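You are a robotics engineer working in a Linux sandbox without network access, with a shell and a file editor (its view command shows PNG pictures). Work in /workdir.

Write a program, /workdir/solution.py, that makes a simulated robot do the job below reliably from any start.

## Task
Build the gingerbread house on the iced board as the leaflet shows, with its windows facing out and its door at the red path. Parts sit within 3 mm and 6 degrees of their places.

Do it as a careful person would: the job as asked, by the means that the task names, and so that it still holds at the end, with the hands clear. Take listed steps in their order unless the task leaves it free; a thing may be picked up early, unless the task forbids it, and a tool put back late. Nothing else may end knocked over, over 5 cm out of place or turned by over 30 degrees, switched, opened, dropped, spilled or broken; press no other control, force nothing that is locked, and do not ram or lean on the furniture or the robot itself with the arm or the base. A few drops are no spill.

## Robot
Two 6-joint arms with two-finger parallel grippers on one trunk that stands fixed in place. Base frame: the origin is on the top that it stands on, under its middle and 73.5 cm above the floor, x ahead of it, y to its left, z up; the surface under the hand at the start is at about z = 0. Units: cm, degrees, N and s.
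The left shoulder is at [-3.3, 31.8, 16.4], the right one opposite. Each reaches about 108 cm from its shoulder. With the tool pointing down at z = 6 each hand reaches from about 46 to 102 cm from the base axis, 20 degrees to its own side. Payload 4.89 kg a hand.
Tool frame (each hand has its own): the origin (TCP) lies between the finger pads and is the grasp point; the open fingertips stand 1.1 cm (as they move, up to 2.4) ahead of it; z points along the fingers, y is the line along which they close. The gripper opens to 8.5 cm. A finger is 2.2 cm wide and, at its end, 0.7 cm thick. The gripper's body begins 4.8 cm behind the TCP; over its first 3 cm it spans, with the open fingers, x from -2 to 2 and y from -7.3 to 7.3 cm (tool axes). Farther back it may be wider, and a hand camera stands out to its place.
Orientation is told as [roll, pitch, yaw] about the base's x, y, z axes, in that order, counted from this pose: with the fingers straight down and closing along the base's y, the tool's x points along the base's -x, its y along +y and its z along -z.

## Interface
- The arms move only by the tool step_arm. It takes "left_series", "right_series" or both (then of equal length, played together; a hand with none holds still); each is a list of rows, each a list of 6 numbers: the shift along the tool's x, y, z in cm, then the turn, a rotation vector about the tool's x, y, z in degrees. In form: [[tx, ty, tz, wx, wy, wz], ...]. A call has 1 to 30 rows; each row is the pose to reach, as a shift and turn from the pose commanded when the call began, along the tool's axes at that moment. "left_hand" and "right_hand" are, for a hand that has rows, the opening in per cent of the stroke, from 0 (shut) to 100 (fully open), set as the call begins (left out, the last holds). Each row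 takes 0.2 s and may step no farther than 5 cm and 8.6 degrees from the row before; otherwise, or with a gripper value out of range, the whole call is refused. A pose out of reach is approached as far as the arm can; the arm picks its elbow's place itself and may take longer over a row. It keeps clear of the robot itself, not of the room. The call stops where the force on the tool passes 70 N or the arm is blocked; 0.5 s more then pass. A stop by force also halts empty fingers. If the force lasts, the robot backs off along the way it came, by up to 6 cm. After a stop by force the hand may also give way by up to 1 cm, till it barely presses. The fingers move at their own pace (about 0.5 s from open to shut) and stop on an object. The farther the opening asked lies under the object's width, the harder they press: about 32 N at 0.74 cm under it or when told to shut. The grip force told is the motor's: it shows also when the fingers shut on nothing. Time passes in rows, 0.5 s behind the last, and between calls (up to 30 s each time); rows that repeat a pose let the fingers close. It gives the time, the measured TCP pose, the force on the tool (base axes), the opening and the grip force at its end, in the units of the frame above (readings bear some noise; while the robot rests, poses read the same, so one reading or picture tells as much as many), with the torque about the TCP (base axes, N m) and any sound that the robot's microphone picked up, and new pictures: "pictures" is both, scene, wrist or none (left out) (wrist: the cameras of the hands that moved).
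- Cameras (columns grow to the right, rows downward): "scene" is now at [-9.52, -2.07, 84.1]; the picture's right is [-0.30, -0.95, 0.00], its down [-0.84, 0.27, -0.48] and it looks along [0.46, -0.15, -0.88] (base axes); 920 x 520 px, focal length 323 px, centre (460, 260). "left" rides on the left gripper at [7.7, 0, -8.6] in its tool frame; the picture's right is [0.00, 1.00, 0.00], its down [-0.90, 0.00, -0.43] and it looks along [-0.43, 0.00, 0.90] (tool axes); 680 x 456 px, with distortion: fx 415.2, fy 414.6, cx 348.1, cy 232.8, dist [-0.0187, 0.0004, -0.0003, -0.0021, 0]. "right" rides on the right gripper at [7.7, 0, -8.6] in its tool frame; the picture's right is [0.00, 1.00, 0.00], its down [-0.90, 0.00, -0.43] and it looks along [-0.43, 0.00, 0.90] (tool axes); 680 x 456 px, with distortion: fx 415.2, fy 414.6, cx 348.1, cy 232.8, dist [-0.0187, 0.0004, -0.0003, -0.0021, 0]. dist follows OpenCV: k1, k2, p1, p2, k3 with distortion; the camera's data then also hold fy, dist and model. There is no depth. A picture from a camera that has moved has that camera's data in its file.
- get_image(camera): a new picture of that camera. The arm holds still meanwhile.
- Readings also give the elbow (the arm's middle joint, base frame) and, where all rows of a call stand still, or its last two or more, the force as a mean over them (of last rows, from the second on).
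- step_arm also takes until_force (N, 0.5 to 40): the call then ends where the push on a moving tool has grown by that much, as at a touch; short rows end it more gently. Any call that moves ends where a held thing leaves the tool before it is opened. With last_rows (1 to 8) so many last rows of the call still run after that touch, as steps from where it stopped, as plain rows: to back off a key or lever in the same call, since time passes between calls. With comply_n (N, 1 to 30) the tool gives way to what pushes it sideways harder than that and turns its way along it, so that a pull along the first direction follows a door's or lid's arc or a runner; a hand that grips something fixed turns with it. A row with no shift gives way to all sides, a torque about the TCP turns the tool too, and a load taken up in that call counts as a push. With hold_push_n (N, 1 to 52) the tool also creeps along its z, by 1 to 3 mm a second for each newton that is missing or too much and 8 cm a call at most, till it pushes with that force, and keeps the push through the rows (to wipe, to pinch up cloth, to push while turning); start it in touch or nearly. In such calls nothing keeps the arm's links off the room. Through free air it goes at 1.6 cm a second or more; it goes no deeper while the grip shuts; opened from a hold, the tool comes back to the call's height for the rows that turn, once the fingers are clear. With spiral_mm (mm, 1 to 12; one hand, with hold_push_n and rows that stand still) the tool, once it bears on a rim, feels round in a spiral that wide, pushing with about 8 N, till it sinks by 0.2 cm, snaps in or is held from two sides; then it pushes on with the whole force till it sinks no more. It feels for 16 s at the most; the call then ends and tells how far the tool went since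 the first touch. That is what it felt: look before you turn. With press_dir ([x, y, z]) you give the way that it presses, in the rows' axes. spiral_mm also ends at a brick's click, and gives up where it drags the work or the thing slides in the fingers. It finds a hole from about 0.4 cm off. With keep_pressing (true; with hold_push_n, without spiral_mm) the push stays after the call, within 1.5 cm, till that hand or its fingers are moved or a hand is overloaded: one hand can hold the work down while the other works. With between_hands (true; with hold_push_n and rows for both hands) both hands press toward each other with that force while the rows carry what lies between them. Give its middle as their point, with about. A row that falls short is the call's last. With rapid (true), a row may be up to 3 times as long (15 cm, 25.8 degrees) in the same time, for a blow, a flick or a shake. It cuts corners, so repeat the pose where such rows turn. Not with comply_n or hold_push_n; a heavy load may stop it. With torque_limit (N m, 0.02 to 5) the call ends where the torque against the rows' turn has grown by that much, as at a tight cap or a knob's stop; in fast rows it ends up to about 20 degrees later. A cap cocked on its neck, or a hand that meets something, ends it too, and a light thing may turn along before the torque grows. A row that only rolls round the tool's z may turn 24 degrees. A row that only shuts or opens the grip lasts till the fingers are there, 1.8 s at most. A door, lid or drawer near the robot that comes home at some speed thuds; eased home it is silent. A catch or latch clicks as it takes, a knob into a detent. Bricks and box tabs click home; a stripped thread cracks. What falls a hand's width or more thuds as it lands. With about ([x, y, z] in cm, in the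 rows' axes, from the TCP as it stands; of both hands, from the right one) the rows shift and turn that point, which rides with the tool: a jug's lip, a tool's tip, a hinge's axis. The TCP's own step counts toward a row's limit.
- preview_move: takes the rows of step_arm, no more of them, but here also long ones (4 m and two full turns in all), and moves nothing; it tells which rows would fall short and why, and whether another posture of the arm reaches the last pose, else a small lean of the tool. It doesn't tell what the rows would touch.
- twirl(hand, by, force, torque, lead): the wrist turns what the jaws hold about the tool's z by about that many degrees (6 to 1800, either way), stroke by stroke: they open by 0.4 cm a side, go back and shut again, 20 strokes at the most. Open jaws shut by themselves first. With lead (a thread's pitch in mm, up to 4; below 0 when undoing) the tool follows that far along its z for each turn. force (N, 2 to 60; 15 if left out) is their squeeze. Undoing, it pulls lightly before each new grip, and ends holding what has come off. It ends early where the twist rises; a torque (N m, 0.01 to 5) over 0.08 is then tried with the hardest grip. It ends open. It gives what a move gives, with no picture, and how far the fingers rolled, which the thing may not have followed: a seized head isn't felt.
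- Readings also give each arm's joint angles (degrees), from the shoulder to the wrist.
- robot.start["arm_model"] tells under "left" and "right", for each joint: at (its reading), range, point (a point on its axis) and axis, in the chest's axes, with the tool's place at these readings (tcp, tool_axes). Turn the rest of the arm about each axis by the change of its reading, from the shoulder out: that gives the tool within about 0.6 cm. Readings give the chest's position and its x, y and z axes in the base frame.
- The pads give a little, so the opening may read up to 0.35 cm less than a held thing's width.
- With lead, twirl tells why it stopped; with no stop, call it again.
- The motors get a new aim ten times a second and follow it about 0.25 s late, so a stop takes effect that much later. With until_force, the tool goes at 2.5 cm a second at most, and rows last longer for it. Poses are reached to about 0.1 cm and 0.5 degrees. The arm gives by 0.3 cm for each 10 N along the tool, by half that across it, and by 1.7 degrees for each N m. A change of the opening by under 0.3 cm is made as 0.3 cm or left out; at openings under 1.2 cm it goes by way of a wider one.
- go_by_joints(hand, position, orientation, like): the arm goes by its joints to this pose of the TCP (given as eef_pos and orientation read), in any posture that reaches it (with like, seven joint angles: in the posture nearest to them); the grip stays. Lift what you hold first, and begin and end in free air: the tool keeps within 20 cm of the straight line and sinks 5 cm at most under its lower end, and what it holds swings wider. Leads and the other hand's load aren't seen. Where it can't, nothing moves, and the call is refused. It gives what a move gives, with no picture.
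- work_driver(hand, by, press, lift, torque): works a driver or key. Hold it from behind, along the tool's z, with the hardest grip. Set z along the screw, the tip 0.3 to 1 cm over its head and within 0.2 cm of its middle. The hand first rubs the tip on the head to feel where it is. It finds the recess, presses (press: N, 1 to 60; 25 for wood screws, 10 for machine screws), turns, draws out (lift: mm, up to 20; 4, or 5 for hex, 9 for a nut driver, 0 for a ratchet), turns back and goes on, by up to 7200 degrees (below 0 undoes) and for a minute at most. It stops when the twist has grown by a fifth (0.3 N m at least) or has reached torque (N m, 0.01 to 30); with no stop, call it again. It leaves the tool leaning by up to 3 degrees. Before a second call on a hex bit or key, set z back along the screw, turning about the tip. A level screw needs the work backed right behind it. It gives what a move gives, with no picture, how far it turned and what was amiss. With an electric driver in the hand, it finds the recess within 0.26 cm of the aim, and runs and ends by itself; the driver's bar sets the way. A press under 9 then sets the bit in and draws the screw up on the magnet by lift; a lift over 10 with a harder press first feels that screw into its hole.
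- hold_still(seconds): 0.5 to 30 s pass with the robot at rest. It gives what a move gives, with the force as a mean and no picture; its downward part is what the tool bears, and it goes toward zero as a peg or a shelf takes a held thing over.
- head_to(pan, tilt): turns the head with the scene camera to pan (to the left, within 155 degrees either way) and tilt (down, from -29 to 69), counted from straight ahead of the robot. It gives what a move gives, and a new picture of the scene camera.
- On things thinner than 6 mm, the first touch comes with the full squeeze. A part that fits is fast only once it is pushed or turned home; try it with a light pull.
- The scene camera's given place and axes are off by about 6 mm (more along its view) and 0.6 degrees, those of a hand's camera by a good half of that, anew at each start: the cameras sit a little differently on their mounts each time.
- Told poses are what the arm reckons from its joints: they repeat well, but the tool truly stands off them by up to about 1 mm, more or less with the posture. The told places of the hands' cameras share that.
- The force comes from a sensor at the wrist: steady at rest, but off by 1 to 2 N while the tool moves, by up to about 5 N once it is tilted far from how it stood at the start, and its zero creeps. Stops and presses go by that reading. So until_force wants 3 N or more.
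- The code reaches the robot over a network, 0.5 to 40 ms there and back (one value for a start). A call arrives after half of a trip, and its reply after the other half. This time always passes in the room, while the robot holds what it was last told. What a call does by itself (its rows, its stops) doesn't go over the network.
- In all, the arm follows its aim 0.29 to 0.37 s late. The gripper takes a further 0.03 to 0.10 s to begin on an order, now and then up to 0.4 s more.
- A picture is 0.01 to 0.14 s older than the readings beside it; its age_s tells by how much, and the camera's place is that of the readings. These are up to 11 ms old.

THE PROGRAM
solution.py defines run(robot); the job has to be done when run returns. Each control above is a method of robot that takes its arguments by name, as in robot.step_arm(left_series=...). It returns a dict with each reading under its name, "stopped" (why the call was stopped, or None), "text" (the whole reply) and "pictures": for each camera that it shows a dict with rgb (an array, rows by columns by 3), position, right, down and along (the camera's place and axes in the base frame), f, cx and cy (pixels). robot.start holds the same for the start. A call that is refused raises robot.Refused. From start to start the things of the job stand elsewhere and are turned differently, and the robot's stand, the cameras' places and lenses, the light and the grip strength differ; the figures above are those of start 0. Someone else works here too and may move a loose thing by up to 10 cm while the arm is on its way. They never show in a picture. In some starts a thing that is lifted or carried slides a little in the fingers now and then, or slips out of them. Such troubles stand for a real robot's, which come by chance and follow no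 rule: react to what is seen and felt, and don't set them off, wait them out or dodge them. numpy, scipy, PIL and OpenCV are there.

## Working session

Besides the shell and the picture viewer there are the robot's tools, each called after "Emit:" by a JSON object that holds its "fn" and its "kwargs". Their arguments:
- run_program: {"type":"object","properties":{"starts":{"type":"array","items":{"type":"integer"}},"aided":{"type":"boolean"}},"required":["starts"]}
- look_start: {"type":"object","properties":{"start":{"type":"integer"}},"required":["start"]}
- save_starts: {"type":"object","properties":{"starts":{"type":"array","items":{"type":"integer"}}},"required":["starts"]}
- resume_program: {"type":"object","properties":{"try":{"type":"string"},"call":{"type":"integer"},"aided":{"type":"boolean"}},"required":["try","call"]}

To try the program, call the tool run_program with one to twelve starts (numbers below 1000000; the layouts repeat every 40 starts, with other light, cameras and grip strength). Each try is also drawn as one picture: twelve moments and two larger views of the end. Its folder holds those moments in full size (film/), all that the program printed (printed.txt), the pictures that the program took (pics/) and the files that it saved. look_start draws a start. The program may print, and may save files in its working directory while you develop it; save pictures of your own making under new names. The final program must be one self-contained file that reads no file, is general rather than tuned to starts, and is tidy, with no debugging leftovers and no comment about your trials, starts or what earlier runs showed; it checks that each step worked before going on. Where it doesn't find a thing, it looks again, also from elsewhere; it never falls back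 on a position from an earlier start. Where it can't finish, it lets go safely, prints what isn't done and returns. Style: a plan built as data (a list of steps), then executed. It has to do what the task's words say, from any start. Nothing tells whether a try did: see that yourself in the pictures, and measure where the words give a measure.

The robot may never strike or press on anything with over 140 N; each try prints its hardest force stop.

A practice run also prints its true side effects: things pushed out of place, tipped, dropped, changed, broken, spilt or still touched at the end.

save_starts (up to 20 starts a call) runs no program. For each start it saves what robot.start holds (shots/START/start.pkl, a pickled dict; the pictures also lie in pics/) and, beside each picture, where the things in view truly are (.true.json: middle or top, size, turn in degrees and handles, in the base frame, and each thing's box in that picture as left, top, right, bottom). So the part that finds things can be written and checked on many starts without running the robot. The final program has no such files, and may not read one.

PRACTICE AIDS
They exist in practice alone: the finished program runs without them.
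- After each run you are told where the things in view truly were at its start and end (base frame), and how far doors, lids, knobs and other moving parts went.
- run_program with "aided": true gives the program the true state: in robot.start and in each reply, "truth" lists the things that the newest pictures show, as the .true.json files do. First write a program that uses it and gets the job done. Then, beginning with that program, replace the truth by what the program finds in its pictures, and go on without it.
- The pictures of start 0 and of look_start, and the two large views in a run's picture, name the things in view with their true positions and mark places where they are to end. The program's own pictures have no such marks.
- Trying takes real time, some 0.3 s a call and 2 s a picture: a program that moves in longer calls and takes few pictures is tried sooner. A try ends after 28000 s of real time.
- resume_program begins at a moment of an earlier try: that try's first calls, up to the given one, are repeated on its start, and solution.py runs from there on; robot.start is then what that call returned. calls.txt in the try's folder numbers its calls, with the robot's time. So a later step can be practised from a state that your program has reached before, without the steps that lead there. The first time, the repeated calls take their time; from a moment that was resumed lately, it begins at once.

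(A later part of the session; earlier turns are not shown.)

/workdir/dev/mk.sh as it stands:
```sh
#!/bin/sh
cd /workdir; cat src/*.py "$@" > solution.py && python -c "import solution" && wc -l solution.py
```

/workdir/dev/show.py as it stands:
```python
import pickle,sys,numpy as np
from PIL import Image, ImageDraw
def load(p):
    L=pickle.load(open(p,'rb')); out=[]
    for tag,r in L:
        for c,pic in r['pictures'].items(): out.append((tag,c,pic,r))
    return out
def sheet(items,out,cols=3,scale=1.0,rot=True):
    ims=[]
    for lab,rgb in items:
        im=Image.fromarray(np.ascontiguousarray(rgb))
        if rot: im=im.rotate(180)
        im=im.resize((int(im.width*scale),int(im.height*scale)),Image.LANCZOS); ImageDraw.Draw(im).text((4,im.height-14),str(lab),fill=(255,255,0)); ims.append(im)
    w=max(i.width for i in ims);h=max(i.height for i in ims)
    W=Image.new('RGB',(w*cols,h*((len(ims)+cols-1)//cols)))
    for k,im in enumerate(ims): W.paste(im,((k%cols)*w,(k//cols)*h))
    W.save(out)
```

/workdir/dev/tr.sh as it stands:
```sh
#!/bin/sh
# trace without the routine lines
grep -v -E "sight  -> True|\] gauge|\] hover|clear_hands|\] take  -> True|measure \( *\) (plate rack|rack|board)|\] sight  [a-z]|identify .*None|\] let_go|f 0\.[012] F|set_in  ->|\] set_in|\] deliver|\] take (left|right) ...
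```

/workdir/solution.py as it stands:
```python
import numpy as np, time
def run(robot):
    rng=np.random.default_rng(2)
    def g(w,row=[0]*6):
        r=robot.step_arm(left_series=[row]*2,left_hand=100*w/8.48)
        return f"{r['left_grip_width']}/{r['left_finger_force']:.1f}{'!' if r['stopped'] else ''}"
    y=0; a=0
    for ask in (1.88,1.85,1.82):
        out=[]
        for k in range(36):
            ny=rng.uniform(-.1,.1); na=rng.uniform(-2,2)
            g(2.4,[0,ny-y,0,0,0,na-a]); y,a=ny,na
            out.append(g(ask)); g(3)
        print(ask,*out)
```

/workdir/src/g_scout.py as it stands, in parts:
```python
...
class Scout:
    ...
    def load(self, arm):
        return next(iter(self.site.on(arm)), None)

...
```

```bash
cd /workdir; dev/tr.sh 022_start6 175 | grep -A200 "do left roof" | grep -v -E "^\[[0-9]+ [0-9]+s\] (roof|wafer|chimney|tree|lollipop) -> .*0\.[89][0-9]\) $" | head -130
```

```text
[104 317s] do left roof
[104 317s] choose left roof -> (Move(1.59 right roof <38.59,-38.03,-0.01 h178.5 t0.0> grasp1.64<-0.31,0.00,3.20 h90.0 t0.0> to roof<40.74,-13.60,8.06 h88.9 t40.0>)) cpu2.0
[113 343s] . right w 1.63 f 3.6 F [0.1, -0.4, 0.0] z 3.23 
[114 345s] TRUE [-0.02 -0.1 -0.08] yaw 179.0 tilt 0 vs <38.80,-38.01,2.92 h178.5 t0.1>
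[115 352s] TRUE [-0.03 0. -0.05] yaw 89.0 tilt 40 vs <40.85,-11.04,11.22 h88.9 t39.9>
[116 353s] TRUE [-0.02 0. -0.12] yaw 89.0 tilt 40 vs <40.85,-11.09,11.06 h88.9 t39.8>
[119 362s] TRUE [-0.02 0.01 -0.11] yaw 89.0 tilt 40 vs <40.85,-11.09,11.07 h88.9 t39.8>
[119 362s] fit_held -> ([ 0.02 -0.01 -0.09 -0.24 0.09 0.05] 0.87) 
[120 363s] TRUE [ 0. -0.02 -0.1 ] yaw 89.0 tilt 40 vs <40.78,-11.06,11.17 h88.5 t40.0>
[121 370s] . right w 1.63 f 3.2 F [-0.4, -0.1, -1.3] z 11.02 
[121 370s] TRUE [ 0. -0.05 -0.13] yaw 89.0 tilt 40 vs <40.68,-13.46,8.33 h88.5 t40.0>
[122 371s] . right w 1.63 f 4.0 F [-0.6, -0.5, -1.5] z 10.75 
[122 371s] TRUE [-0.01 -0. -0.12] yaw 89.0 tilt 40 vs <40.66,-13.68,8.07 h89.1 t40.2>
[122 371s] lower right roof <40.71,-13.63,8.11 h88.7 t40.0> [0.02 0.64 0.77] .. -> -0.07 
[126 377s] roof -> (<40.66,-13.64,8.04 h88.5 t40.4> 0.79) 
[126 377s] NOTED roof <40.66,-13.64,8.04 h88.5 t40.4> left roof (array([0.04, 0.02, 0.02]), 89.0, 40)
[126 377s] do right roof
[126 377s] choose right roof -> (Move(2.78 right roof <22.14,-28.75,-0.05 h-137.8 t0.1> grasp1.64<-0.61,0.17,3.40 h-30.0 t15.0> to roof<40.55,-20.35,8.11 h-91.4 t40.0>)) 
[131 396s] roof -> (<22.21,-28.72,-0.02 h-137.6 t0.2> 1.00) 
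[134 400s] . right w 1.61 f 3.0 F [0.6, -0.3, -0.5] z 3.41 
[135 402s] TRUE [-0.01 -0.01 -0.02] yaw -138.0 tilt 0 vs <22.18,-28.70,2.98 h-137.6 t0.2>
[136 407s] TRUE [ 0.03 -0.02 -0.06] yaw -91.0 tilt 40 vs <40.51,-22.93,11.13 h-91.4 t40.0>
[138 413s] TRUE [ 0.03 -0.03 -0.06] yaw -91.0 tilt 40 vs <40.50,-22.93,11.13 h-91.5 t40.0>
[138 413s] fit_held -> ([ 0. 0.08 -0.07 0.39 0.44 0.06] 0.94) 
[139 414s] TRUE [ 0.04 -0.02 -0.06] yaw -91.0 tilt 40 vs <40.51,-22.93,11.13 h-91.5 t40.0>
[140 420s] . right w 1.61 f 3.3 F [0.9, -0.2, 0.5] z 11.24 
[140 420s] TRUE [-0.06 0.01 -0.01] yaw -91.0 tilt 41 vs <40.60,-20.54,8.23 h-90.8 t40.3>
[141 422s] . right w 1.61 f 3.0 F [1.7, -0.8, 1.1] z 11.06 
[141 422s] TRUE [-0. -0.07 -0.04] yaw -91.0 tilt 40 vs <40.55,-20.35,8.05 h-91.4 t40.0>
[141 422s] lower right roof <40.56,-20.38,8.06 h-91.3 t40.0> [-0.01 -0.64 0.77] .. -> -0.02 
[145 428s] NOTED roof <40.52,-20.36,8.07 h-91.0 t40.2> right roof (array([ 0.1 , -0.03, -0.01]), -91.0, 40)
[145 428s] do ridge wafer
[145 428s] choose ridge wafer -> (Move(2.24 right wafer <13.68,-8.60,0.02 h112.3 t0.0> grasp2.2<0.00,0.00,2.70 h90.0 t0.0> to wafer<40.63,-17.02,10.90 h88.8 t0.0>)) cpu1.1
[149 442s] wafer -> (<13.71,-8.64,-0.05 h112.3 t0.1> 0.74) 
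[153 448s] . right w 2.21 f 1.0 F [0.7, -0.3, -0.3] z 2.67 
[155 451s] . right w 2.16 f 3.3 F [0.6, -0.7, -0.3] z 2.67 
[156 453s] TRUE [0.03 0.02 0.01] yaw -68.0 tilt 0 vs <13.74,-8.61,2.96 h112.5 t0.0>
[157 457s] TRUE [ 0.01 0.02 -0.08] yaw -92.0 tilt 0 vs <40.61,-17.12,16.67 h88.4 t0.2>
[159 463s] TRUE [-0. 0.02 -0.08] yaw -92.0 tilt 0 vs <40.60,-17.12,16.67 h88.4 t0.2>
[159 463s] fit_held -> ([ 0.01 0.03 0.01 -0. -0. 0.03] 0.95) 
[160 464s] TRUE [-0.02 0.04 0.03] yaw -91.0 tilt 0 vs <40.68,-16.94,16.68 h88.9 t0.2>
[161 470s] . right w 2.16 f 2.8 F [0.9, -0.3, -0.4] z 14.99 
[161 470s] TRUE [-0.02 0.03 -0.04] yaw -91.0 tilt 0 vs <40.58,-16.93,12.31 h88.9 t0.2>
[162 475s] . right w 2.16 f 2.6 F [0.6, 0.0, -0.2] z 13.61 
[162 475s] TRUE [-0.03 -0.01 -0.02] yaw -92.0 tilt 0 vs <40.68,-16.99,10.93 h88.4 t0.5>
[162 475s] lower right wafer <40.62,-16.97,10.90 h88.7 t0.2> [0. 0. 1.] .. -> 0.03 
[166 480s] NOTED wafer <40.64,-16.92,10.93 h88.4 t2.1> ridge wafer (array([ 0.06, -0.05, 0.02]), -92.0, 0)
[166 480s] do chimney
[166 480s] choose chimney -> (Move(2.96 left chimney <24.67,-42.48,0.01 h50.5 t0.0> grasp2.0<0.00,0.00,3.30 h90.0 t0.0> to chimney<44.62,-17.05,12.40 h-91.3 t0.2>)) 
[172 500s] chimney -> (<24.73,-42.45,-0.01 h50.2 t0.0> 0.74) 
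[175 504s] . left w 1.91 f 6.6 F [0.1, 0.4, -0.8] z 3.28 
[176 506s] TRUE [-0.17 0.04 0.01] yaw -40.0 tilt 0 vs <24.75,-42.42,3.01 h50.2 t0.0>
[177 511s] TRUE [ 0.02 -0.03 0.03] yaw 178.0 tilt 1 vs <44.69,-17.03,16.63 h-91.4 t0.4>
[178 512s] TRUE [ 0.04 -0.05 -0.06] yaw 179.0 tilt 0 vs <44.55,-17.06,16.64 h-91.3 t0.5>
[182 524s] TRUE [ 0.04 -0.05 -0.06] yaw 179.0 tilt 0 vs <44.55,-17.06,16.64 h-91.3 t0.5>
[182 524s] fit_held -> ([-0.05 -0. -0.01 -0. -0.83 0. ] 0.72) 
[183 525s] TRUE [-0.02 0.03 0.02] yaw 179.0 tilt 1 vs <44.63,-17.17,16.62 h-91.3 t0.3>
[184 532s] . left w 1.91 f 5.9 F [0.0, 0.2, -0.6] z 16.16 
[184 532s] TRUE [ 0.06 -0.01 -0.03] yaw 179.0 tilt 0 vs <44.64,-17.11,12.87 h-91.3 t0.2>
[185 534s] . left w 1.91 f 6.3 F [-0.1, 0.3, 1.5] z 15.71 
[185 534s] TRUE [ 0.04 -0.03 0.02] yaw 179.0 tilt 0 vs <44.66,-17.14,12.42 h-91.4 t0.3>
[185 534s] lower left chimney <44.65,-17.13,12.37 h-91.3 t0.1> [-0. -0. 1.] .. -> 0.06 
[189 539s] NOTED chimney <44.61,-17.15,12.44 h-91.3 t1.5> chimney (array([ 0.05, 0.06, -0.04]), 179.0, 0)
[189 539s] do left tree
[189 539s] choose left tree -> (Move(0.71 right tree <48.42,-33.62,0.41 h-90.1 t0.1> grasp0.6<0.00,0.00,5.15 h180.0 t0.0> to tree<36.37,-7.93,1.31 h-91.3 t0.1>)) 
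[193 553s] tree -> (<48.50,-33.62,0.44 h-90.1 t0.0> 1.00) 
[194 556s] tree -> (<48.55,-33.60,0.40 h-90.0 t0.2> 0.46) 
[195 560s] tree -> (<48.52,-33.60,0.40 h-90.0 t0.1> 0.69) 
[198 563s] . right w 0.6 f 9.0 F [0.7, -0.2, -0.3] z 5.55 
[199 565s] TRUE [-0.08 0. 0.02] yaw -90.0 tilt 0 vs <48.51,-33.61,4.62 h-90.1 t0.2>
[200 570s] TRUE [-0.05 0.03 0.17] yaw -91.0 tilt 3 vs <36.28,-7.94,5.07 h-91.2 t0.4>
[203 578s] TRUE [-0.05 0.02 0.17] yaw -91.0 tilt 3 vs <36.29,-7.94,5.07 h-91.2 t0.4>
[203 578s] fit_held -> ([-0.01 -0.01 0.11 0. 0.83 -0. ] 0.88) 
[204 579s] TRUE [-0.06 -0.01 0.16] yaw -91.0 tilt 3 vs <36.41,-7.95,5.06 h-91.2 t0.2>
[205 584s] . right w 0.6 f 9.3 F [0.8, -1.1, 0.8] z 7.27 touch
[205 584s] TRUE [-0.05 0.05 0.12] yaw -91.0 tilt 3 vs <36.35,-7.86,2.12 h-91.2 t0.2>
[206 585s] TRUE [-0.04 0.05 0.14] yaw -91.0 tilt 3 vs <36.35,-7.87,2.24 h-91.2 t0.2>
[206 585s] lower right tree <36.34,-7.89,1.38 h-91.1 t0.1> [0. 0. 1.] .. -> 0.86 
[207 587s] TRUE [-0.05 0.07 0.11] yaw -91.0 tilt 3 vs <36.30,-7.84,5.11 h-90.7 t0.4>
[209 590s] TRUE [-0.05 0.06 0.11] yaw -91.0 tilt 3 vs <36.31,-7.84,5.11 h-90.7 t0.4>
[209 590s] fit_held -> ([-0.02 -0.01 0.11 0. 1.21 -0. ] 0.89) 
[210 591s] TRUE [-0.02 0.04 0. ] yaw -91.0 tilt 1 vs <36.37,-7.89,5.10 h-91.3 t0.3>
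[211 597s] . right w 0.6 f 9.1 F [0.5, -0.5, 0.6] z 6.69 touch
[211 597s] TRUE [-0.02 0.02 0.03] yaw -91.0 tilt 2 vs <36.36,-7.88,1.43 h-90.8 t0.3>
[212 598s] TRUE [-0.01 0.04 0.03] yaw -91.0 tilt 2 vs <36.34,-7.89,1.53 h-90.8 t0.3>
[212 598s] lower right tree <36.34,-7.89,1.38 h-91.1 t0.1> [0. 0. 1.] .. -> 0.15 
[216 604s] NOTED tree <36.35,-7.87,1.34 h-90.4 t0.3> left tree (array([ 0.05, -0.02, 0.06]), -91.0, 0)
[216 604s] do right tree
[216 604s] choose right tree -> (Move(0.78 right tree <48.49,-40.36,0.40 h-90.0 t0.0> grasp0.6<0.00,0.00,5.15 h-0.0 t0.0> to tree<43.50,-26.03,1.38 h-91.1 t0.1>)) 
[221 621s] tree -> (<48.41,-40.42,0.39 h-90.0 t0.0> 0.65) 
[222 625s] tree -> (<48.42,-40.33,0.38 h-90.0 t0.1> 0.39) 
[225 628s] . right w 0.6 f 8.1 F [0.6, -0.5, 0.1] z 5.55 
[226 630s] TRUE [ 0.07 -0.01 -0.05] yaw -90.0 tilt 0 vs <48.39,-40.43,4.55 h-90.1 t0.0>
[227 632s] TRUE [ 0.1 -0.02 -0.07] yaw -91.0 tilt 0 vs <43.47,-25.98,5.14 h-90.6 t0.3>
[229 639s] TRUE [ 0.09 -0.01 -0.07] yaw -91.0 tilt 0 vs <43.48,-25.99,5.14 h-90.6 t0.3>
[229 639s] fit_held -> ([ 0.19 -0.01 0.04 -0. -2.75 -0. ] 0.69) 
[230 641s] TRUE [-0.08 -0.08 -0.01] yaw -92.0 tilt 3 vs <43.42,-26.09,5.09 h-91.7 t0.1>
[231 646s] . right w 0.6 f 8.2 F [0.8, 0.2, 0.3] z 7.12 touch
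[231 646s] TRUE [-0.08 -0.04 -0.09] yaw -91.0 tilt 2 vs <43.46,-26.06,1.92 h-91.2 t0.3>
[232 647s] TRUE [-0.08 -0.07 -0.07] yaw -91.0 tilt 2 vs <43.44,-26.17,2.03 h-91.2 t0.3>
[232 647s] lower right tree <43.44,-26.10,1.36 h-91.3 t0.1> [-0. -0. 1.] .. -> 0.67 
[233 650s] TRUE [-0.07 0.03 -0.03] yaw -91.0 tilt 3 vs <43.42,-26.09,5.07 h-91.2 t0.2>
[235 652s] TRUE [-0.08 -0.06 -0.03] yaw -91.0 tilt 3 vs <43.43,-26.09,5.07 h-91.2 t0.2>
[235 652s] fit_held -> ([-0.19 0. 0.01 0. 7.22 0. ] 0.67) 
[236 654s] TRUE [ 0.12 -0.09 -0.07] yaw -91.0 tilt 5 vs <43.41,-26.07,5.04 h-91.4 t0.2>
[237 660s] . right w 0.6 f 8.4 F [0.9, -1.0, 0.3] z 7.13 touch
[237 660s] TRUE [ 0.08 -0.05 -0.07] yaw -91.0 tilt 5 vs <43.45,-26.11,1.93 h-91.4 t0.2>
[238 661s] TRUE [ 0.07 -0.07 -0.06] yaw -91.0 tilt 5 vs <43.43,-26.12,2.04 h-91.4 t0.2>
[238 661s] lower right tree <43.44,-26.10,1.36 h-91.3 t0.1> [-0. -0. 1.] .. -> 0.69 
[239 662s] TRUE [ 0.08 -0.02 -0.06] yaw -91.0 tilt 5 vs <43.51,-26.12,2.54 h-91.3 t0.5>
[241 664s] TRUE [ 0.08 -0.03 -0.07] yaw -91.0 tilt 5 vs <43.50,-26.12,2.53 h-91.3 t0.5>
[241 664s] fit_held -> ([ 0.07 -0.01 0.31 0. -8.27 -0. ] 0.67) 
[242 667s] TRUE [ 0.09 -0.02 -0.38] yaw -91.0 tilt 4 vs <43.48,-26.24,2.52 h-91.3 t0.2>
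[243 670s] . right w 0.6 f 8.5 F [0.7, 0.0, 0.0] z 7.17 touch
[243 670s] TRUE [ 0.04 -0.05 -0.43] yaw -91.0 tilt 4 vs <43.35,-26.19,1.67 h-91.3 t0.2>
[244 671s] TRUE [ 0.05 -0.07 -0.33] yaw -91.0 tilt 4 vs <43.33,-26.18,1.77 h-91.3 t0.2>
[244 671s] lower right tree <43.44,-26.22,1.36 h-91.3 t0.1> [-0. -0. 1.] .. -> 0.41 
[245 672s] TRUE [ 0.04 -0.06 -0.42] yaw -91.0 tilt 4 vs <43.45,-26.17,2.27 h-91.3 t0.4>
[247 675s] TRUE [ 0.13 -0.06 -0.33] yaw -91.0 tilt 4 vs <43.45,-26.17,2.26 h-91.3 t0.4>
[247 675s] fit_held -> ([-0.01 0.01 0.04 -0. -0.15 0. ] 0.75) 
[248 676s] TRUE [ 0.11 -0.08 -0.37] yaw -91.0 tilt 5 vs <43.54,-26.03,2.22 h-91.3 t0.4>
[249 679s] . right w 0.6 f 8.4 F [0.3, -0.8, 0.2] z 7.15 touch
[249 679s] TRUE [ 0.04 0. -0.39] yaw -91.0 tilt 5 vs <43.40,-25.99,1.61 h-91.3 t0.1>
[250 680s] TRUE [ 0.04 -0.02 -0.41] yaw -91.0 tilt 5 vs <43.38,-25.99,1.69 h-91.3 t0.1>
[250 680s] lower right tree <43.45,-25.98,1.36 h-91.3 t0.1> [-0. -0. 1.] .. -> 0.33 
[251 681s] TRUE [ 0.07 0. -0.38] yaw -91.0 tilt 5 vs <43.50,-26.06,2.22 h-91.3 t0.1>
[253 683s] TRUE [ 0.07 -0.01 -0.41] yaw -91.0 tilt 5 vs <43.49,-26.06,2.19 h-91.3 t0.1>
[253 683s] fit_held -> ([-0.01 0.02 0.05 -0. -0.21 0. ] 0.75) 
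[254 684s] TRUE [ 0.08 -0.01 -0.46] yaw -91.0 tilt 5 vs <43.49,-26.04,2.13 h-91.3 t0.2>
[255 687s] . right w 0.6 f 8.5 F [0.4, -0.2, 0.1] z 7.15 touch
```

```bash
cd /workdir; dev/tr.sh 022_start6 165 | awk -F'[][ ]' '$2>=255' | grep -v -E "TRUE|right w [0-9.]+ f [0-9.]+ F" | cut -c1-165 | head -90; python - <<'E'
import pickle
L=pickle.load(open('/workdir/runs/022_start6/log.pkl','rb')); last={}
for e in L:
    T=e['state'].get('truth') or []; T=T['things'] if isinstance(T,dict) else T
    for t in T:
        k=None
        if 'roof' in t['name'] and t['centre'][1]>-15 and t['centre'][2]>8: k='Lroof'
        if 'tree' in t['name'] and t['centre'][1]>-10: k='Ltree'
        if k and e['call']>126:
            v=(tuple(t['centre']),t['yaw'],t['tilt'])
            if k not in last or max(abs(a-b) for a,b in zip(v[0],last[k][0]))>0.15: print(e['call'],e['stack'],e['side'],k,v)
            last[k]=v
E
```

```text
[256 688s] lower right tree <43.56,-26.10,1.36 h-91.3 t0.1> [-0. -0. 1.] .. -> 0.30 
[260 694s] tree -> (<43.48,-26.07,1.43 h-92.5 t2.4> 0.34) 
[260 694s] mislay tree
[260 694s] retrieve tree
[269 726s] seek -> (<43.51,-26.48,1.72 h-90.1 t24.2> 0.50) cpu6.5
[269 726s] NOTED tree <43.51,-26.48,1.72 h-90.1 t24.2> askew True depth 0.0 (array([0.04, 0.03, 0.17]), -90.0, 25)
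[269 726s] choose right tree -> (Move(5.25 right tree <43.51,-26.48,1.72 h-90.1 t24.2> grasp0.6<0.67,-0.00,4.97 h-0.0 t30.0> to tree<43.44,-26.10,1.36 h-91.3 t0.1>))
[273 748s] tree -> (<43.52,-26.48,1.72 h-90.2 t24.2> 0.76) 
[273 748s] tree -> (<43.52,-26.47,1.72 h-90.3 t24.2> 0.67) 
[274 750s] tree -> (<43.52,-26.46,1.74 h-90.2 t24.1> 0.76) 
[274 750s] tree -> (<43.51,-26.44,1.75 h-90.2 t24.2> 0.67) 
[275 754s] tree -> (<43.50,-26.44,1.77 h-89.8 t24.0> 0.83) 
[275 754s] tree -> (<43.50,-26.44,1.78 h-89.7 t24.0> 0.74) 
[282 768s] fit_held -> ([ 0.12 -0.06 -0.12 0. -2.31 -0. ] 0.80) 
[285 777s] lower right tree <43.42,-26.09,1.39 h-91.4 t0.1> [-0. -0. 1.] .. -> 0.14 
[289 783s] tree -> (<43.46,-26.10,1.43 h-91.0 t1.6> 0.50) 
[289 783s] mislay tree
[289 783s] retrieve tree
[298 816s] seek -> (<43.37,-26.11,1.27 h-95.0 t0.5> 0.45) cpu5.6
[298 816s] NOTED tree <43.37,-26.11,1.27 h-95.0 t0.5> right tree (array([0. , 0.02, 0.13]), -91.0, 0)
[298 816s] do lollipop
[298 816s] choose lollipop -> (Move(1.61 right lollipop <30.70,-42.23,1.10 h30.9 t83.8> grasp2.2<0.00,1.55,0.90 h90.0 t45.0> to lollipop<34.62,-25.38,5.67 h178.6 t0.
[301 833s] lollipop -> (<31.16,-42.64,1.10 h32.1 t86.2> 0.79) 
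[302 836s] lollipop -> (<31.20,-42.67,1.10 h32.3 t86.3> 0.76) 
[303 839s] lollipop -> (<31.22,-42.67,1.10 h32.6 t86.4> 0.77) 
[312 862s] fit_held -> ([ 0.23 0.03 -0.34 -0.35 -2.39 -0.59] 0.82) 
[315 872s] lower right lollipop <34.67,-25.32,5.66 h178.6 t0.1> [0. 0. 1.] .. -> 0.24 
[318 875s] fit_held -> ([ 0.16 0.02 -0.21 0.48 -0.07 -0.68] 0.78) 
[321 880s] lower right lollipop <34.67,-25.32,5.66 h178.6 t0.1> [0. 0. 1.] .. -> 0.33 
[324 883s] fit_held -> ([ 0.02 0.03 -0.08 0.87 -8.99 -0.57] 0.82) 
[327 888s] lower right lollipop <34.55,-25.32,5.66 h178.6 t0.1> [0. 0. 1.] .. -> 0.96 
[330 893s] fit_held -> ([-0.03 0.03 0.02 1.14 0.15 -0.53] 0.79) 
[333 899s] lower right lollipop <34.79,-25.32,5.66 h178.6 t0.1> [0. 0. 1.] .. -> 0.96 
[336 904s] fit_held -> ([ 0.03 0.03 -0.04 0.04 -0.07 0.14] 0.79) 
[339 911s] lower right lollipop <34.66,-25.44,5.66 h178.6 t0.1> [0. 0. 1.] .. -> 0.95 
[342 916s] fit_held -> ([-0.03 0.03 0.04 0.25 0.1 0.13] 0.79) 
[345 922s] lower right lollipop <34.67,-25.20,5.66 h178.6 t0.1> [0. 0. 1.] .. -> 0.93 
[348 927s] fit_held -> ([ 0.03 0.02 0. -0.28 8.9 0.37] 0.79) 
[351 935s] lower right lollipop <34.42,-25.31,5.66 h178.6 t0.1> [0. 0. 1.] .. -> 0.95 
[354 940s] fit_held -> ([-0.04 0.02 0. 0.21 -7.38 0.01] 0.80) 
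[357 948s] lower right lollipop <34.92,-25.33,5.66 h178.6 t0.1> [0. 0. 1.] .. -> 0.94 
[360 953s] fit_held -> ([ 0.03 0.04 -0.04 0.33 -0.06 0.01] 0.76) 
[363 960s] lower right lollipop <34.66,-25.57,5.66 h178.6 t0.1> [0. 0. 1.] .. -> 0.96 
[366 965s] fit_held -> ([-0.01 0.03 0.02 0.03 0.04 0.23] 0.76) 
[369 972s] lower right lollipop <34.67,-25.07,5.66 h178.6 t0.1> [0. 0. 1.] .. -> 0.84 
[371 975s] SETBACK in set_in the lollipop does not go in
[371 975s] lay_down right lollipop lollipop<21.24,-19.25,1.10 h135.0 t85.0>
[376 995s] lower right lollipop <21.24,-19.25,1.10 h135.0 t85.0> [0. 0. 1.] .. -> 0.93 
[380 1001s] choose lollipop -> (Move(1.49 right lollipop <21.24,-19.25,1.10 h135.0 t85.0> grasp2.2<0.00,1.70,0.72 h90.0 t55.0> to lollipop<34.67,-25.32,5.66 h178.6 t
[382 1006s] lollipop -> (<21.08,-19.30,1.10 h134.8 t86.3> 0.45) 
[382 1006s] identify whole -> (<20.44,-20.00,1.09 h133.7 t85.0> 0.53) 
[383 1009s] lollipop -> (<20.43,-19.94,1.09 h134.0 t88.3> 0.81) 
[384 1013s] lollipop -> (<20.38,-19.98,1.09 h134.2 t89.4> 0.65) 
[394 1036s] fit_held -> ([ 0.04 0.01 -0.02 -0.34 -4.05 -0.09] 0.60) 
[397 1046s] lower right lollipop <34.65,-25.23,5.63 h178.6 t0.1> [-0. -0. 1.] .. -> 0.21 
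[400 1049s] fit_held -> ([ 0.09 0.03 -0.18 -0.21 0.06 -0.71] 0.75) 
[403 1054s] lower right lollipop <34.65,-25.23,5.63 h178.6 t0.1> [-0. -0. 1.] .. -> 0.24 
[406 1057s] fit_held -> ([ 0.04 0.03 -0.07 -0.29 -0.01 -0.17] 0.70) 
[409 1061s] lower right lollipop <34.53,-25.22,5.63 h178.6 t0.1> [-0. -0. 1.] .. -> 0.73 
[412 1066s] fit_held -> ([ 0.09 0.03 -0.07 0.21 -3.79 -0.53] 0.75) 
[415 1074s] lower right lollipop <34.77,-25.23,5.63 h178.6 t0.1> [-0. -0. 1.] .. -> 0.80 
[418 1079s] fit_held -> ([ 0.11 0.04 -0.16 -0.06 2.2 0.03] 0.89) 
[421 1086s] lower right lollipop <34.65,-25.35,5.63 h178.6 t0.1> [-0. -0. 1.] .. -> 0.79 
[424 1091s] fit_held -> ([-0.04 0.03 0.07 0.1 0.88 0.09] 0.81) 
[427 1097s] lower right lollipop <34.65,-25.11,5.63 h178.6 t0.1> [-0. -0. 1.] .. -> 0.92 
[430 1102s] fit_held -> ([ 0.02 0.02 -0.02 -0.07 -0.35 0.09] 0.76) 
[433 1109s] lower right lollipop <34.40,-25.22,5.63 h178.6 t0.1> [-0. -0. 1.] .. -> 0.91 
[436 1114s] fit_held -> ([-0.01 0.03 0.01 0.29 -5.35 -0.19] 0.79) 
[439 1122s] lower right lollipop <34.90,-25.23,5.63 h178.6 t0.1> [-0. -0. 1.] .. -> 0.90 
[442 1127s] fit_held -> ([ 0.06 0.04 -0.09 -0.02 4.39 0.2 ] 0.89) 
[445 1136s] lower right lollipop <34.64,-25.48,5.63 h178.6 t0.1> [-0. -0. 1.] .. -> 0.23 
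[451 1144s] lollipop -> (<34.69,-25.06,5.83 h178.6 t1.8> 0.60) 
[451 1144s] NOTED lollipop <34.69,-25.06,5.83 h178.6 t1.8> lollipop (array([ 0.02, 0.12, -0.08]), -172.0, 9)
[451 1144s] withdraw 
[457 1161s] VERDICT ['left roof off 0.89 tilt 1 yaw 11', 'left tree off 0.79 tilt 17 yaw 0', 'lollipop off 0.36 tilt 9 yaw 0']
127 ['do', 'take'] left Lroof ((40.7, -12.9, 8.9), 89.0, 40)
200 ['do', 'deliver', 'set_in', 'hover'] right Ltree ((36.3, -8.0, 8.2), -91.0, 3)
205 ['do', 'deliver', 'set_in', 'lower'] right Ltree ((36.4, -7.9, 5.3), -91.0, 3)
207 ['do', 'deliver', 'set_in'] right Ltree ((36.4, -7.9, 8.3), -91.0, 3)
211 ['do', 'deliver', 'set_in', 'lower'] right Ltree ((36.4, -7.9, 4.7), -91.0, 2)
380 ['do', 'clear_hands', 'deliver', 'lay_down', 'let_go'] right Lroof ((41.3, -12.4, 9.4), 88.0, 41)
380 ['do', 'clear_hands', 'deliver', 'lay_down', 'let_go'] right Ltree ((37.2, -7.9, 4.6), -91.0, 17)
381 ['do', 'take'] right Lroof ((41.1, -12.1, 9.0), 78.0, 41)
```

```bash
cd /workdir; python - <<'E'
import pickle
L=pickle.load(open('/workdir/runs/022_start6/log.pkl','rb'))
for e in L:
    if 368<=e['call']<=382:
        s=e['state']; side=e['side']
        T=s.get('truth') or []; T=T['things'] if isinstance(T,dict) else T
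        print(e['call'],e['stack'][-2:],side,s['clock'],s[side+'_eef_pos'],s[side+'_orientation'],s[side+'_contact_force'],s[side+'_grip_width'],(s['stopped'] or '')[:40],[(t['name'][-4:],t['centre']) for t in T if t['name'][-4:] in('roof','ipop')])
E
cat dev/see.py | head -30
```

```text
368 ['set_in', 'lower'] right 970.7 [34.73, -25.74, 7.26] [3.7, -35.1, 87.2] [1.8, -0.5, 1.9] 2.07 stopped in row 22 (right hand): the forc [('roof', [40.6, -21.1, 8.9]), ('roof', [40.8, -12.8, 8.9]), ('ipop', [34.7, -24.8, 4.7])]
369 ['set_in', 'lower'] right 971.8 [34.75, -25.74, 7.33] [3.7, -35.1, 87.2] [1.4, -0.5, 1.4] 2.07  [('roof', [40.6, -21.1, 8.9]), ('roof', [40.8, -12.8, 8.9]), ('ipop', [34.7, -24.8, 4.8])]
370 ['deliver', 'set_in'] right 974.4 [34.71, -25.73, 10.21] [3.7, -35.1, 87.2] [1.4, -0.7, 1.4] 2.07  [('roof', [40.6, -21.1, 8.9]), ('roof', [40.8, -12.8, 8.9]), ('ipop', [34.7, -24.8, 7.6])]
371 ['deliver', 'set_in'] right 975.3 [34.75, -25.92, 10.17] [3.7, -35.1, 86.7] [1.5, -0.9, 1.3] 2.07  [('roof', [40.6, -21.1, 8.9]), ('roof', [40.8, -12.8, 8.9]), ('ipop', [34.7, -25.0, 7.6])]
372 ['deliver', 'lay_down'] left 981.7 [48.35, 20.93, 43.25] [-2.7, 0.6, -34.4] [0.3, 0.5, -0.9] 8.51  [('roof', [40.6, -21.1, 8.9]), ('roof', [40.8, -12.8, 8.9]), ('ipop', [34.7, -25.0, 7.6])]
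373 ['deliver', 'lay_down'] left 983.6 [42.92, 28.62, 43.38] [0.0, 0.5, -0.3] [0.2, 0.1, -0.3] 8.51  [('roof', [40.6, -21.1, 8.9]), ('roof', [40.8, -12.8, 8.9]), ('ipop', [34.7, -25.0, 7.6])]
374 ['deliver', 'lay_down'] right 990.1 [21.93, -18.67, 4.68] [0.7, 59.4, 42.7] [-0.3, -1.5, -1.7] 2.07  [('roof', [40.6, -21.1, 8.9]), ('roof', [40.8, -12.8, 8.9]), ('ipop', [20.0, -20.5, 3.9])]
375 ['lay_down', 'lower'] right 994.1 [21.95, -18.65, 2.47] [0.3, 59.9, 42.4] [-0.4, -2.0, -0.8] 2.07 stopped in row 17 (right hand): the forc [('roof', [40.6, -21.1, 8.9]), ('roof', [40.8, -12.8, 8.9]), ('ipop', [20.0, -20.4, 1.8])]
376 ['lay_down', 'lower'] right 995.2 [21.83, -18.68, 2.59] [0.3, 59.9, 42.4] [-0.3, -1.8, -1.7] 2.07  [('roof', [40.6, -21.1, 8.9]), ('roof', [40.8, -12.8, 8.9]), ('ipop', [19.9, -20.5, 1.9])]
377 ['lay_down', 'let_go'] right 996.8 [21.88, -18.69, 2.59] [0.4, 59.9, 42.4] [-0.2, -1.4, -1.4] 2.32  [('roof', [40.6, -21.1, 8.9]), ('roof', [40.8, -12.8, 8.9]), ('ipop', [19.3, -21.1, 1.1])]
378 ['lay_down', 'let_go'] right 997.9 [21.88, -18.69, 2.58] [0.4, 59.9, 42.4] [-0.6, -1.7, -1.6] 2.39  [('roof', [40.6, -21.1, 8.9]), ('roof', [40.8, -12.8, 8.9]), ('ipop', [19.3, -21.1, 1.1])]
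379 ['lay_down', 'let_go'] right 999.1 [21.9, -18.68, 2.58] [0.4, 59.9, 42.4] [-0.2, -1.7, -1.7] 3.61  [('roof', [40.6, -21.1, 8.9]), ('roof', [40.8, -12.8, 8.9]), ('ipop', [19.3, -21.1, 1.1])]
380 ['lay_down', 'let_go'] right 1001.4 [26.73, -14.35, 6.39] [0.3, 59.8, 42.3] [-1.2, -1.8, -1.8] 3.61  [('roof', [40.7, -21.1, 8.9]), ('roof', [41.3, -12.4, 9.4]), ('ipop', [19.3, -21.1, 1.1])]
381 ['do', 'take'] right 1004.1 [25.25, -15.28, 8.42] [0.0, 40.1, 44.6] [0.0, -1.2, -1.0] 3.61  [('roof', [40.5, -21.0, 8.9]), ('roof', [41.1, -12.1, 9.0]), ('ipop', [19.3, -21.1, 1.1])]
382 ['do', 'take'] right 1005.7 [25.25, -15.27, 8.41] [-0.1, 40.1, 45.1] [0.3, -1.4, -1.4] 4.21  [('roof', [40.5, -21.0, 8.9]), ('roof', [41.1, -12.1, 9.0]), ('ipop', [19.3, -21.1, 1.1])]
# see.py run [o] calls...   (o: overlay the model)
exec(open('/workdir/dev/lib.py').read())
R=Run(sys.argv[1]); a=sys.argv[2:]; over=a[0]=='o'; a=a[over:]; C=[]
for x in a: C+=R.withpics(*map(int,x.split('-'))) if '-' in x else [int(x)]
C=[c for c in C if R.L[c]["pics"]]; ims=[]
for c in C:
    p=R.pic(c); im=draw(p,R.scene(c),1) if over else p.raw
    ims.append((f"{c} {p.side} {'/'.join(R.L[c]['stack'][-2:])}",im if p.side=='scene' else im[::-1,::-1]))
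n=len(ims); sheet(ims,'/tmp/a.png',2 if n<=4 else 3 if n<=9 else 4,1.2 if n<=2 else 1 if n<=4 else .8 if n<=9 else .62,False)
```

View /workdir/runs/022_start6/film.png

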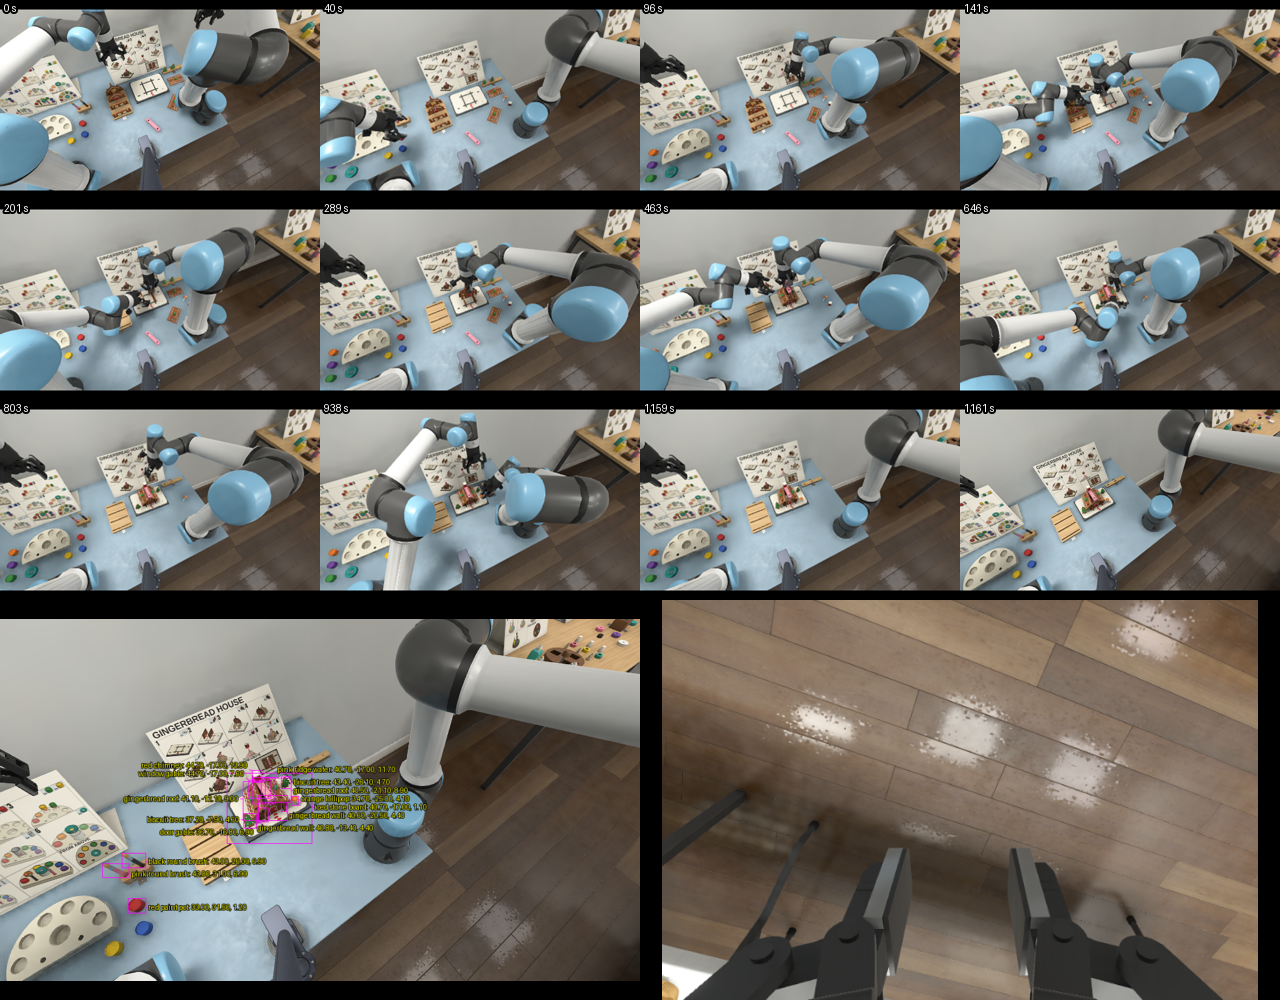

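```bash
cd /workdir; dev/mk.sh dev/tail.py; cat dev/lib.py | head -60; cat dev/plan.py
```

```text
2146 solution.py
import sys,glob,json,pickle,time,os
for f in sorted(glob.glob('/workdir/src/*.py')): exec(compile(open(f).read(),f,'exec'))
from PIL import Image, ImageDraw
sys.path.insert(0,'/workdir/dev')
from show import load, sheet
np.set_printoptions(precision=3,suppress=True,linewidth=170)
SH={'iced stone board':BOARD,'gingerbread wall':WALL,'door gable':DOOR_GABLE,'window gable':WINDOW_GABLE,'gingerbread roof':ROOF,'pink ridge wafer':WAFER,'red chimney':CHIMNEY,'biscuit tree':TREE,'orange lollipop':LOLLIPOP,'gingerbread leaflet':LEAFLET}
def things(t): return t['things'] if isinstance(t,dict) else t
def start_truth(s):
    out={}
    for f in glob.glob(f'/workdir/shots/{s}/pics/*.true.json'):
        for t in things(json.load(open(f))): out[(t['name'],tuple(t['centre']))]=t
    return list(out.values())
def tpose(t):
    sh=SH[t['name']]; c=np.array(t['centre'],float)
    if sh is LOLLIPOP: return None
    return pose([c[0],c[1],t['foot_top_z'][0]])@turn(Z,t['yaw'])
def draw(pic,scene,scale=2,box=None,marks=True):
    im=np.clip(pic.rgb,0,255).astype('u1'); im=cv2.resize(im,None,fx=scale,fy=scale,interpolation=cv2.INTER_CUBIC)
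    for k,(sh,T) in enumerate(scene):
        P,px,n,a,b=borders(pic,sh,T,[(s.solids,t) for j,(s,t) in enumerate(scene) if j!=k])
        if not len(P): continue
        off,ok=find_borders(pic,px,n,a,b,2)
        for p,o,g in zip(px,off,ok):
            cv2.circle(im,tuple(np.rint((p+.5)*scale-.5).astype(int)),1,(0,255,0) if g and abs(o)<1.2 else (255,0,255),-1)
    if box is not None: im=im[int(box[1]*scale):int(box[3]*scale),int(box[0]*scale):int(box[2]*scale)]
    return im
def crop_box(pic,sh,T,pad=25):
    o=pic.pixels(apply(T,corners(sh))); return np.r_[np.maximum(o.min(0)-pad,0),np.minimum(o.max(0)+pad,pic.size)]
COLS=np.array([(90,130,200),(255,255,255),(60,60,60),(140,70,20),(220,180,110),(255,130,200),(220,0,0),(0,200,0),(255,140,0),(255,255,0)])
def classmap(p): return (p.chances().astype('f4')@COLS).clip(0,255).astype('u1')
def tool_of(r,side): return pose(r[side+'_eef_pos'],Rotation.from_euler('xyz',r[side+'_orientation'],degrees=True).as_matrix()@DOWN)
def wpic(d,mount=None,tint=None):
    tag,c,pic,r=d; p=Picture(pic); p.tool=tool_of(r,c)
    if mount is not None: p.camera=p.tool@mount
    if tint is not None: p.tint=tint
    p.cover=[(finger_solids(r[c+'_grip_width']),p.tool)]
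    return p
SH.update({'plate rack':PLATE_RACK,'tree rack':TREE_RACK})
class Run:
    def __init__(s,name): s.L={e['call']:e for e in pickle.load(open(f'/workdir/runs/{name}/log.pkl','rb'))}
    def pic(s,c):
        e=s.L[c]; side,d=next(iter(e['pics'].items())); d=dict(d,rgb=cv2.imdecode(d['rgb'],1)); p=Picture(d); p.raw=d['rgb']; p.side=side
        if side!='scene':
            n=s.L.get(c+1,e); p.tool=tool_of(e['state'],side); p.camera=p.tool@e['mounts'][side]
            if n['tints'][side] is not None: p.tint=n['tints'][side]
            p.cover=[(finger_solids(e['state'][side+'_grip_width']),p.tool)]
        return p
    def scene(s,c): return [(SH[n],T) for n,T,h in s.L[c]['things']]
    def withpics(s,a=0,b=9999): return [c for c,e in s.L.items() if e['pics'] and a<=c<=b]
    def truth(s,c):
        t=s.L[c]['state'].get('truth'); return things(t) if t else []
exec(open('/workdir/dev/lib.py').read())
class FakeRobot:
    def __init__(s,n): s.start=pickle.load(open(f'/workdir/shots/{n}/start.pkl','rb'))
def set_arm(b,arm,q):
    T=arm.linkage.chain(q)[0][0]; b.link.state[arm.side+'_eef_pos']=T[:3,3]; b.link.state[arm.side+'_orientation']=Rotation.from_matrix(T[:3,:3]@DOWN).as_euler('xyz',degrees=True)
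def world(n):
    b=Builder(FakeRobot(n)); T=start_truth(n); S=b.site
    extra=json.load(open('/workdir/dev/layouts.json')) if os.path.exists('/workdir/dev/layouts.json') else {}
    T=extra.get(str(n),T)
    w=min([t['centre'] for t in T if t['name']=='gingerbread wall']); S.bench=shift(w[0]+9,w[1])@turn(Z,-90)
    for sh,P in ((PLATE_RACK,S.bench),(TREE_RACK,shift(w[0]+20,w[1]-47)@turn(Z,-90))): S.add(Thing(sh,P))
    for t in T:
        sh=SH.get(t['name']); kind=next((s.kind for s in PLAN if s.kind.shape is sh),None)
        if sh is LOLLIPOP:
            P=turn(Z,t['yaw'])@kind.rest; S.things.append(Thing(sh,shift(*t['centre'][:2])@pose(P[:3,2]*[1.6,1.6,0])@P,None,kind))
        elif sh in(BOARD,LEAFLET,ROOF,WAFER,CHIMNEY): S.things.append(Thing(sh,tpose(t),None,kind))
    if not S.all(LEAFLET): S.things.append(Thing(LEAFLET,S.bench@shift(22,24)))
    for a in b.arms:
        set_arm(b,a,PARKED[a.side]); a.calibrated=True
    return b
def tilt(T): return np.degrees(np.arccos(np.clip(-T[2,2],-1,1)))
def play(b,st,watch=True):
    out=[]
    for k in range(3):
        try: moves=b.choose(st)
        except Setback as e: out.append('FAIL:'+st.name); break
        for m in moves:
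            G=m.grasp.place; o=b.other(m.arm); final=m.goal.holder is b.board
            if m is moves[0]: set_arm(b,o,PARKED[o.side])
            q=m.arm.linkage.joints([m.part.pose@G@shift(z=-7.5),(pose((m.part.depth+HOVER)*m.part.way_out) if m is moves[0] else shift())@m.part.pose@G,(pose((m.goal.depth+HOVER)*m.goal.way_out) if m is moves[-1] else shift())@m.goal.pose@G,m.goal.pose@G@shift(z=-7.5)])
            r='' if b.space(m.arm,None,False).route(m.arm.joints,q[0],m.grasp.grip.opening) else 'NOROUTE1'
            t0=tilt(m.part.pose@G); set_arm(b,o,PARKED[o.side])
            r+='' if b.space(m.arm,m.part).route(q[1],q[2],m.grasp.grip.width,load_balls(m.part.shape,inverse(G))) else 'NOROUTE2'
            set_arm(b,m.arm,q[2]); b.link.state[m.arm.side+'_grip_width']=m.grasp.grip.width; m.part.go(m.part.at(inverse(G),m.arm))
            if final and watch:
                V=b.lookouts(m.arm,m.part,m.goal.pose)
                if not V: r+='!BLIND'
                else: r+=''
            out.append(f"{'' if final else 'STAGE' if m is moves[-1] else f'RELAY{m.goal.middle.round()}'}{m.arm.side[0]}{m.cost:.1f}/{t0:.0f}{r}")
        set_arm(b,m.arm,q[3]); m.part.go(m.goal); m.part.step=st if final else None
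        if final: break
    return out
if __name__=='__main__':
  for n in map(int,sys.argv[1:]):
    b=world(n); out=[]; t0=time.process_time()
    for st in PLAN: out+=play(b,st) if [p for p in b.site.all(st.kind.shape) if p.step is None] else ['-']
    print(n,f'{time.process_time()-t0:.0f}s',' '.join(out),flush=True)
```

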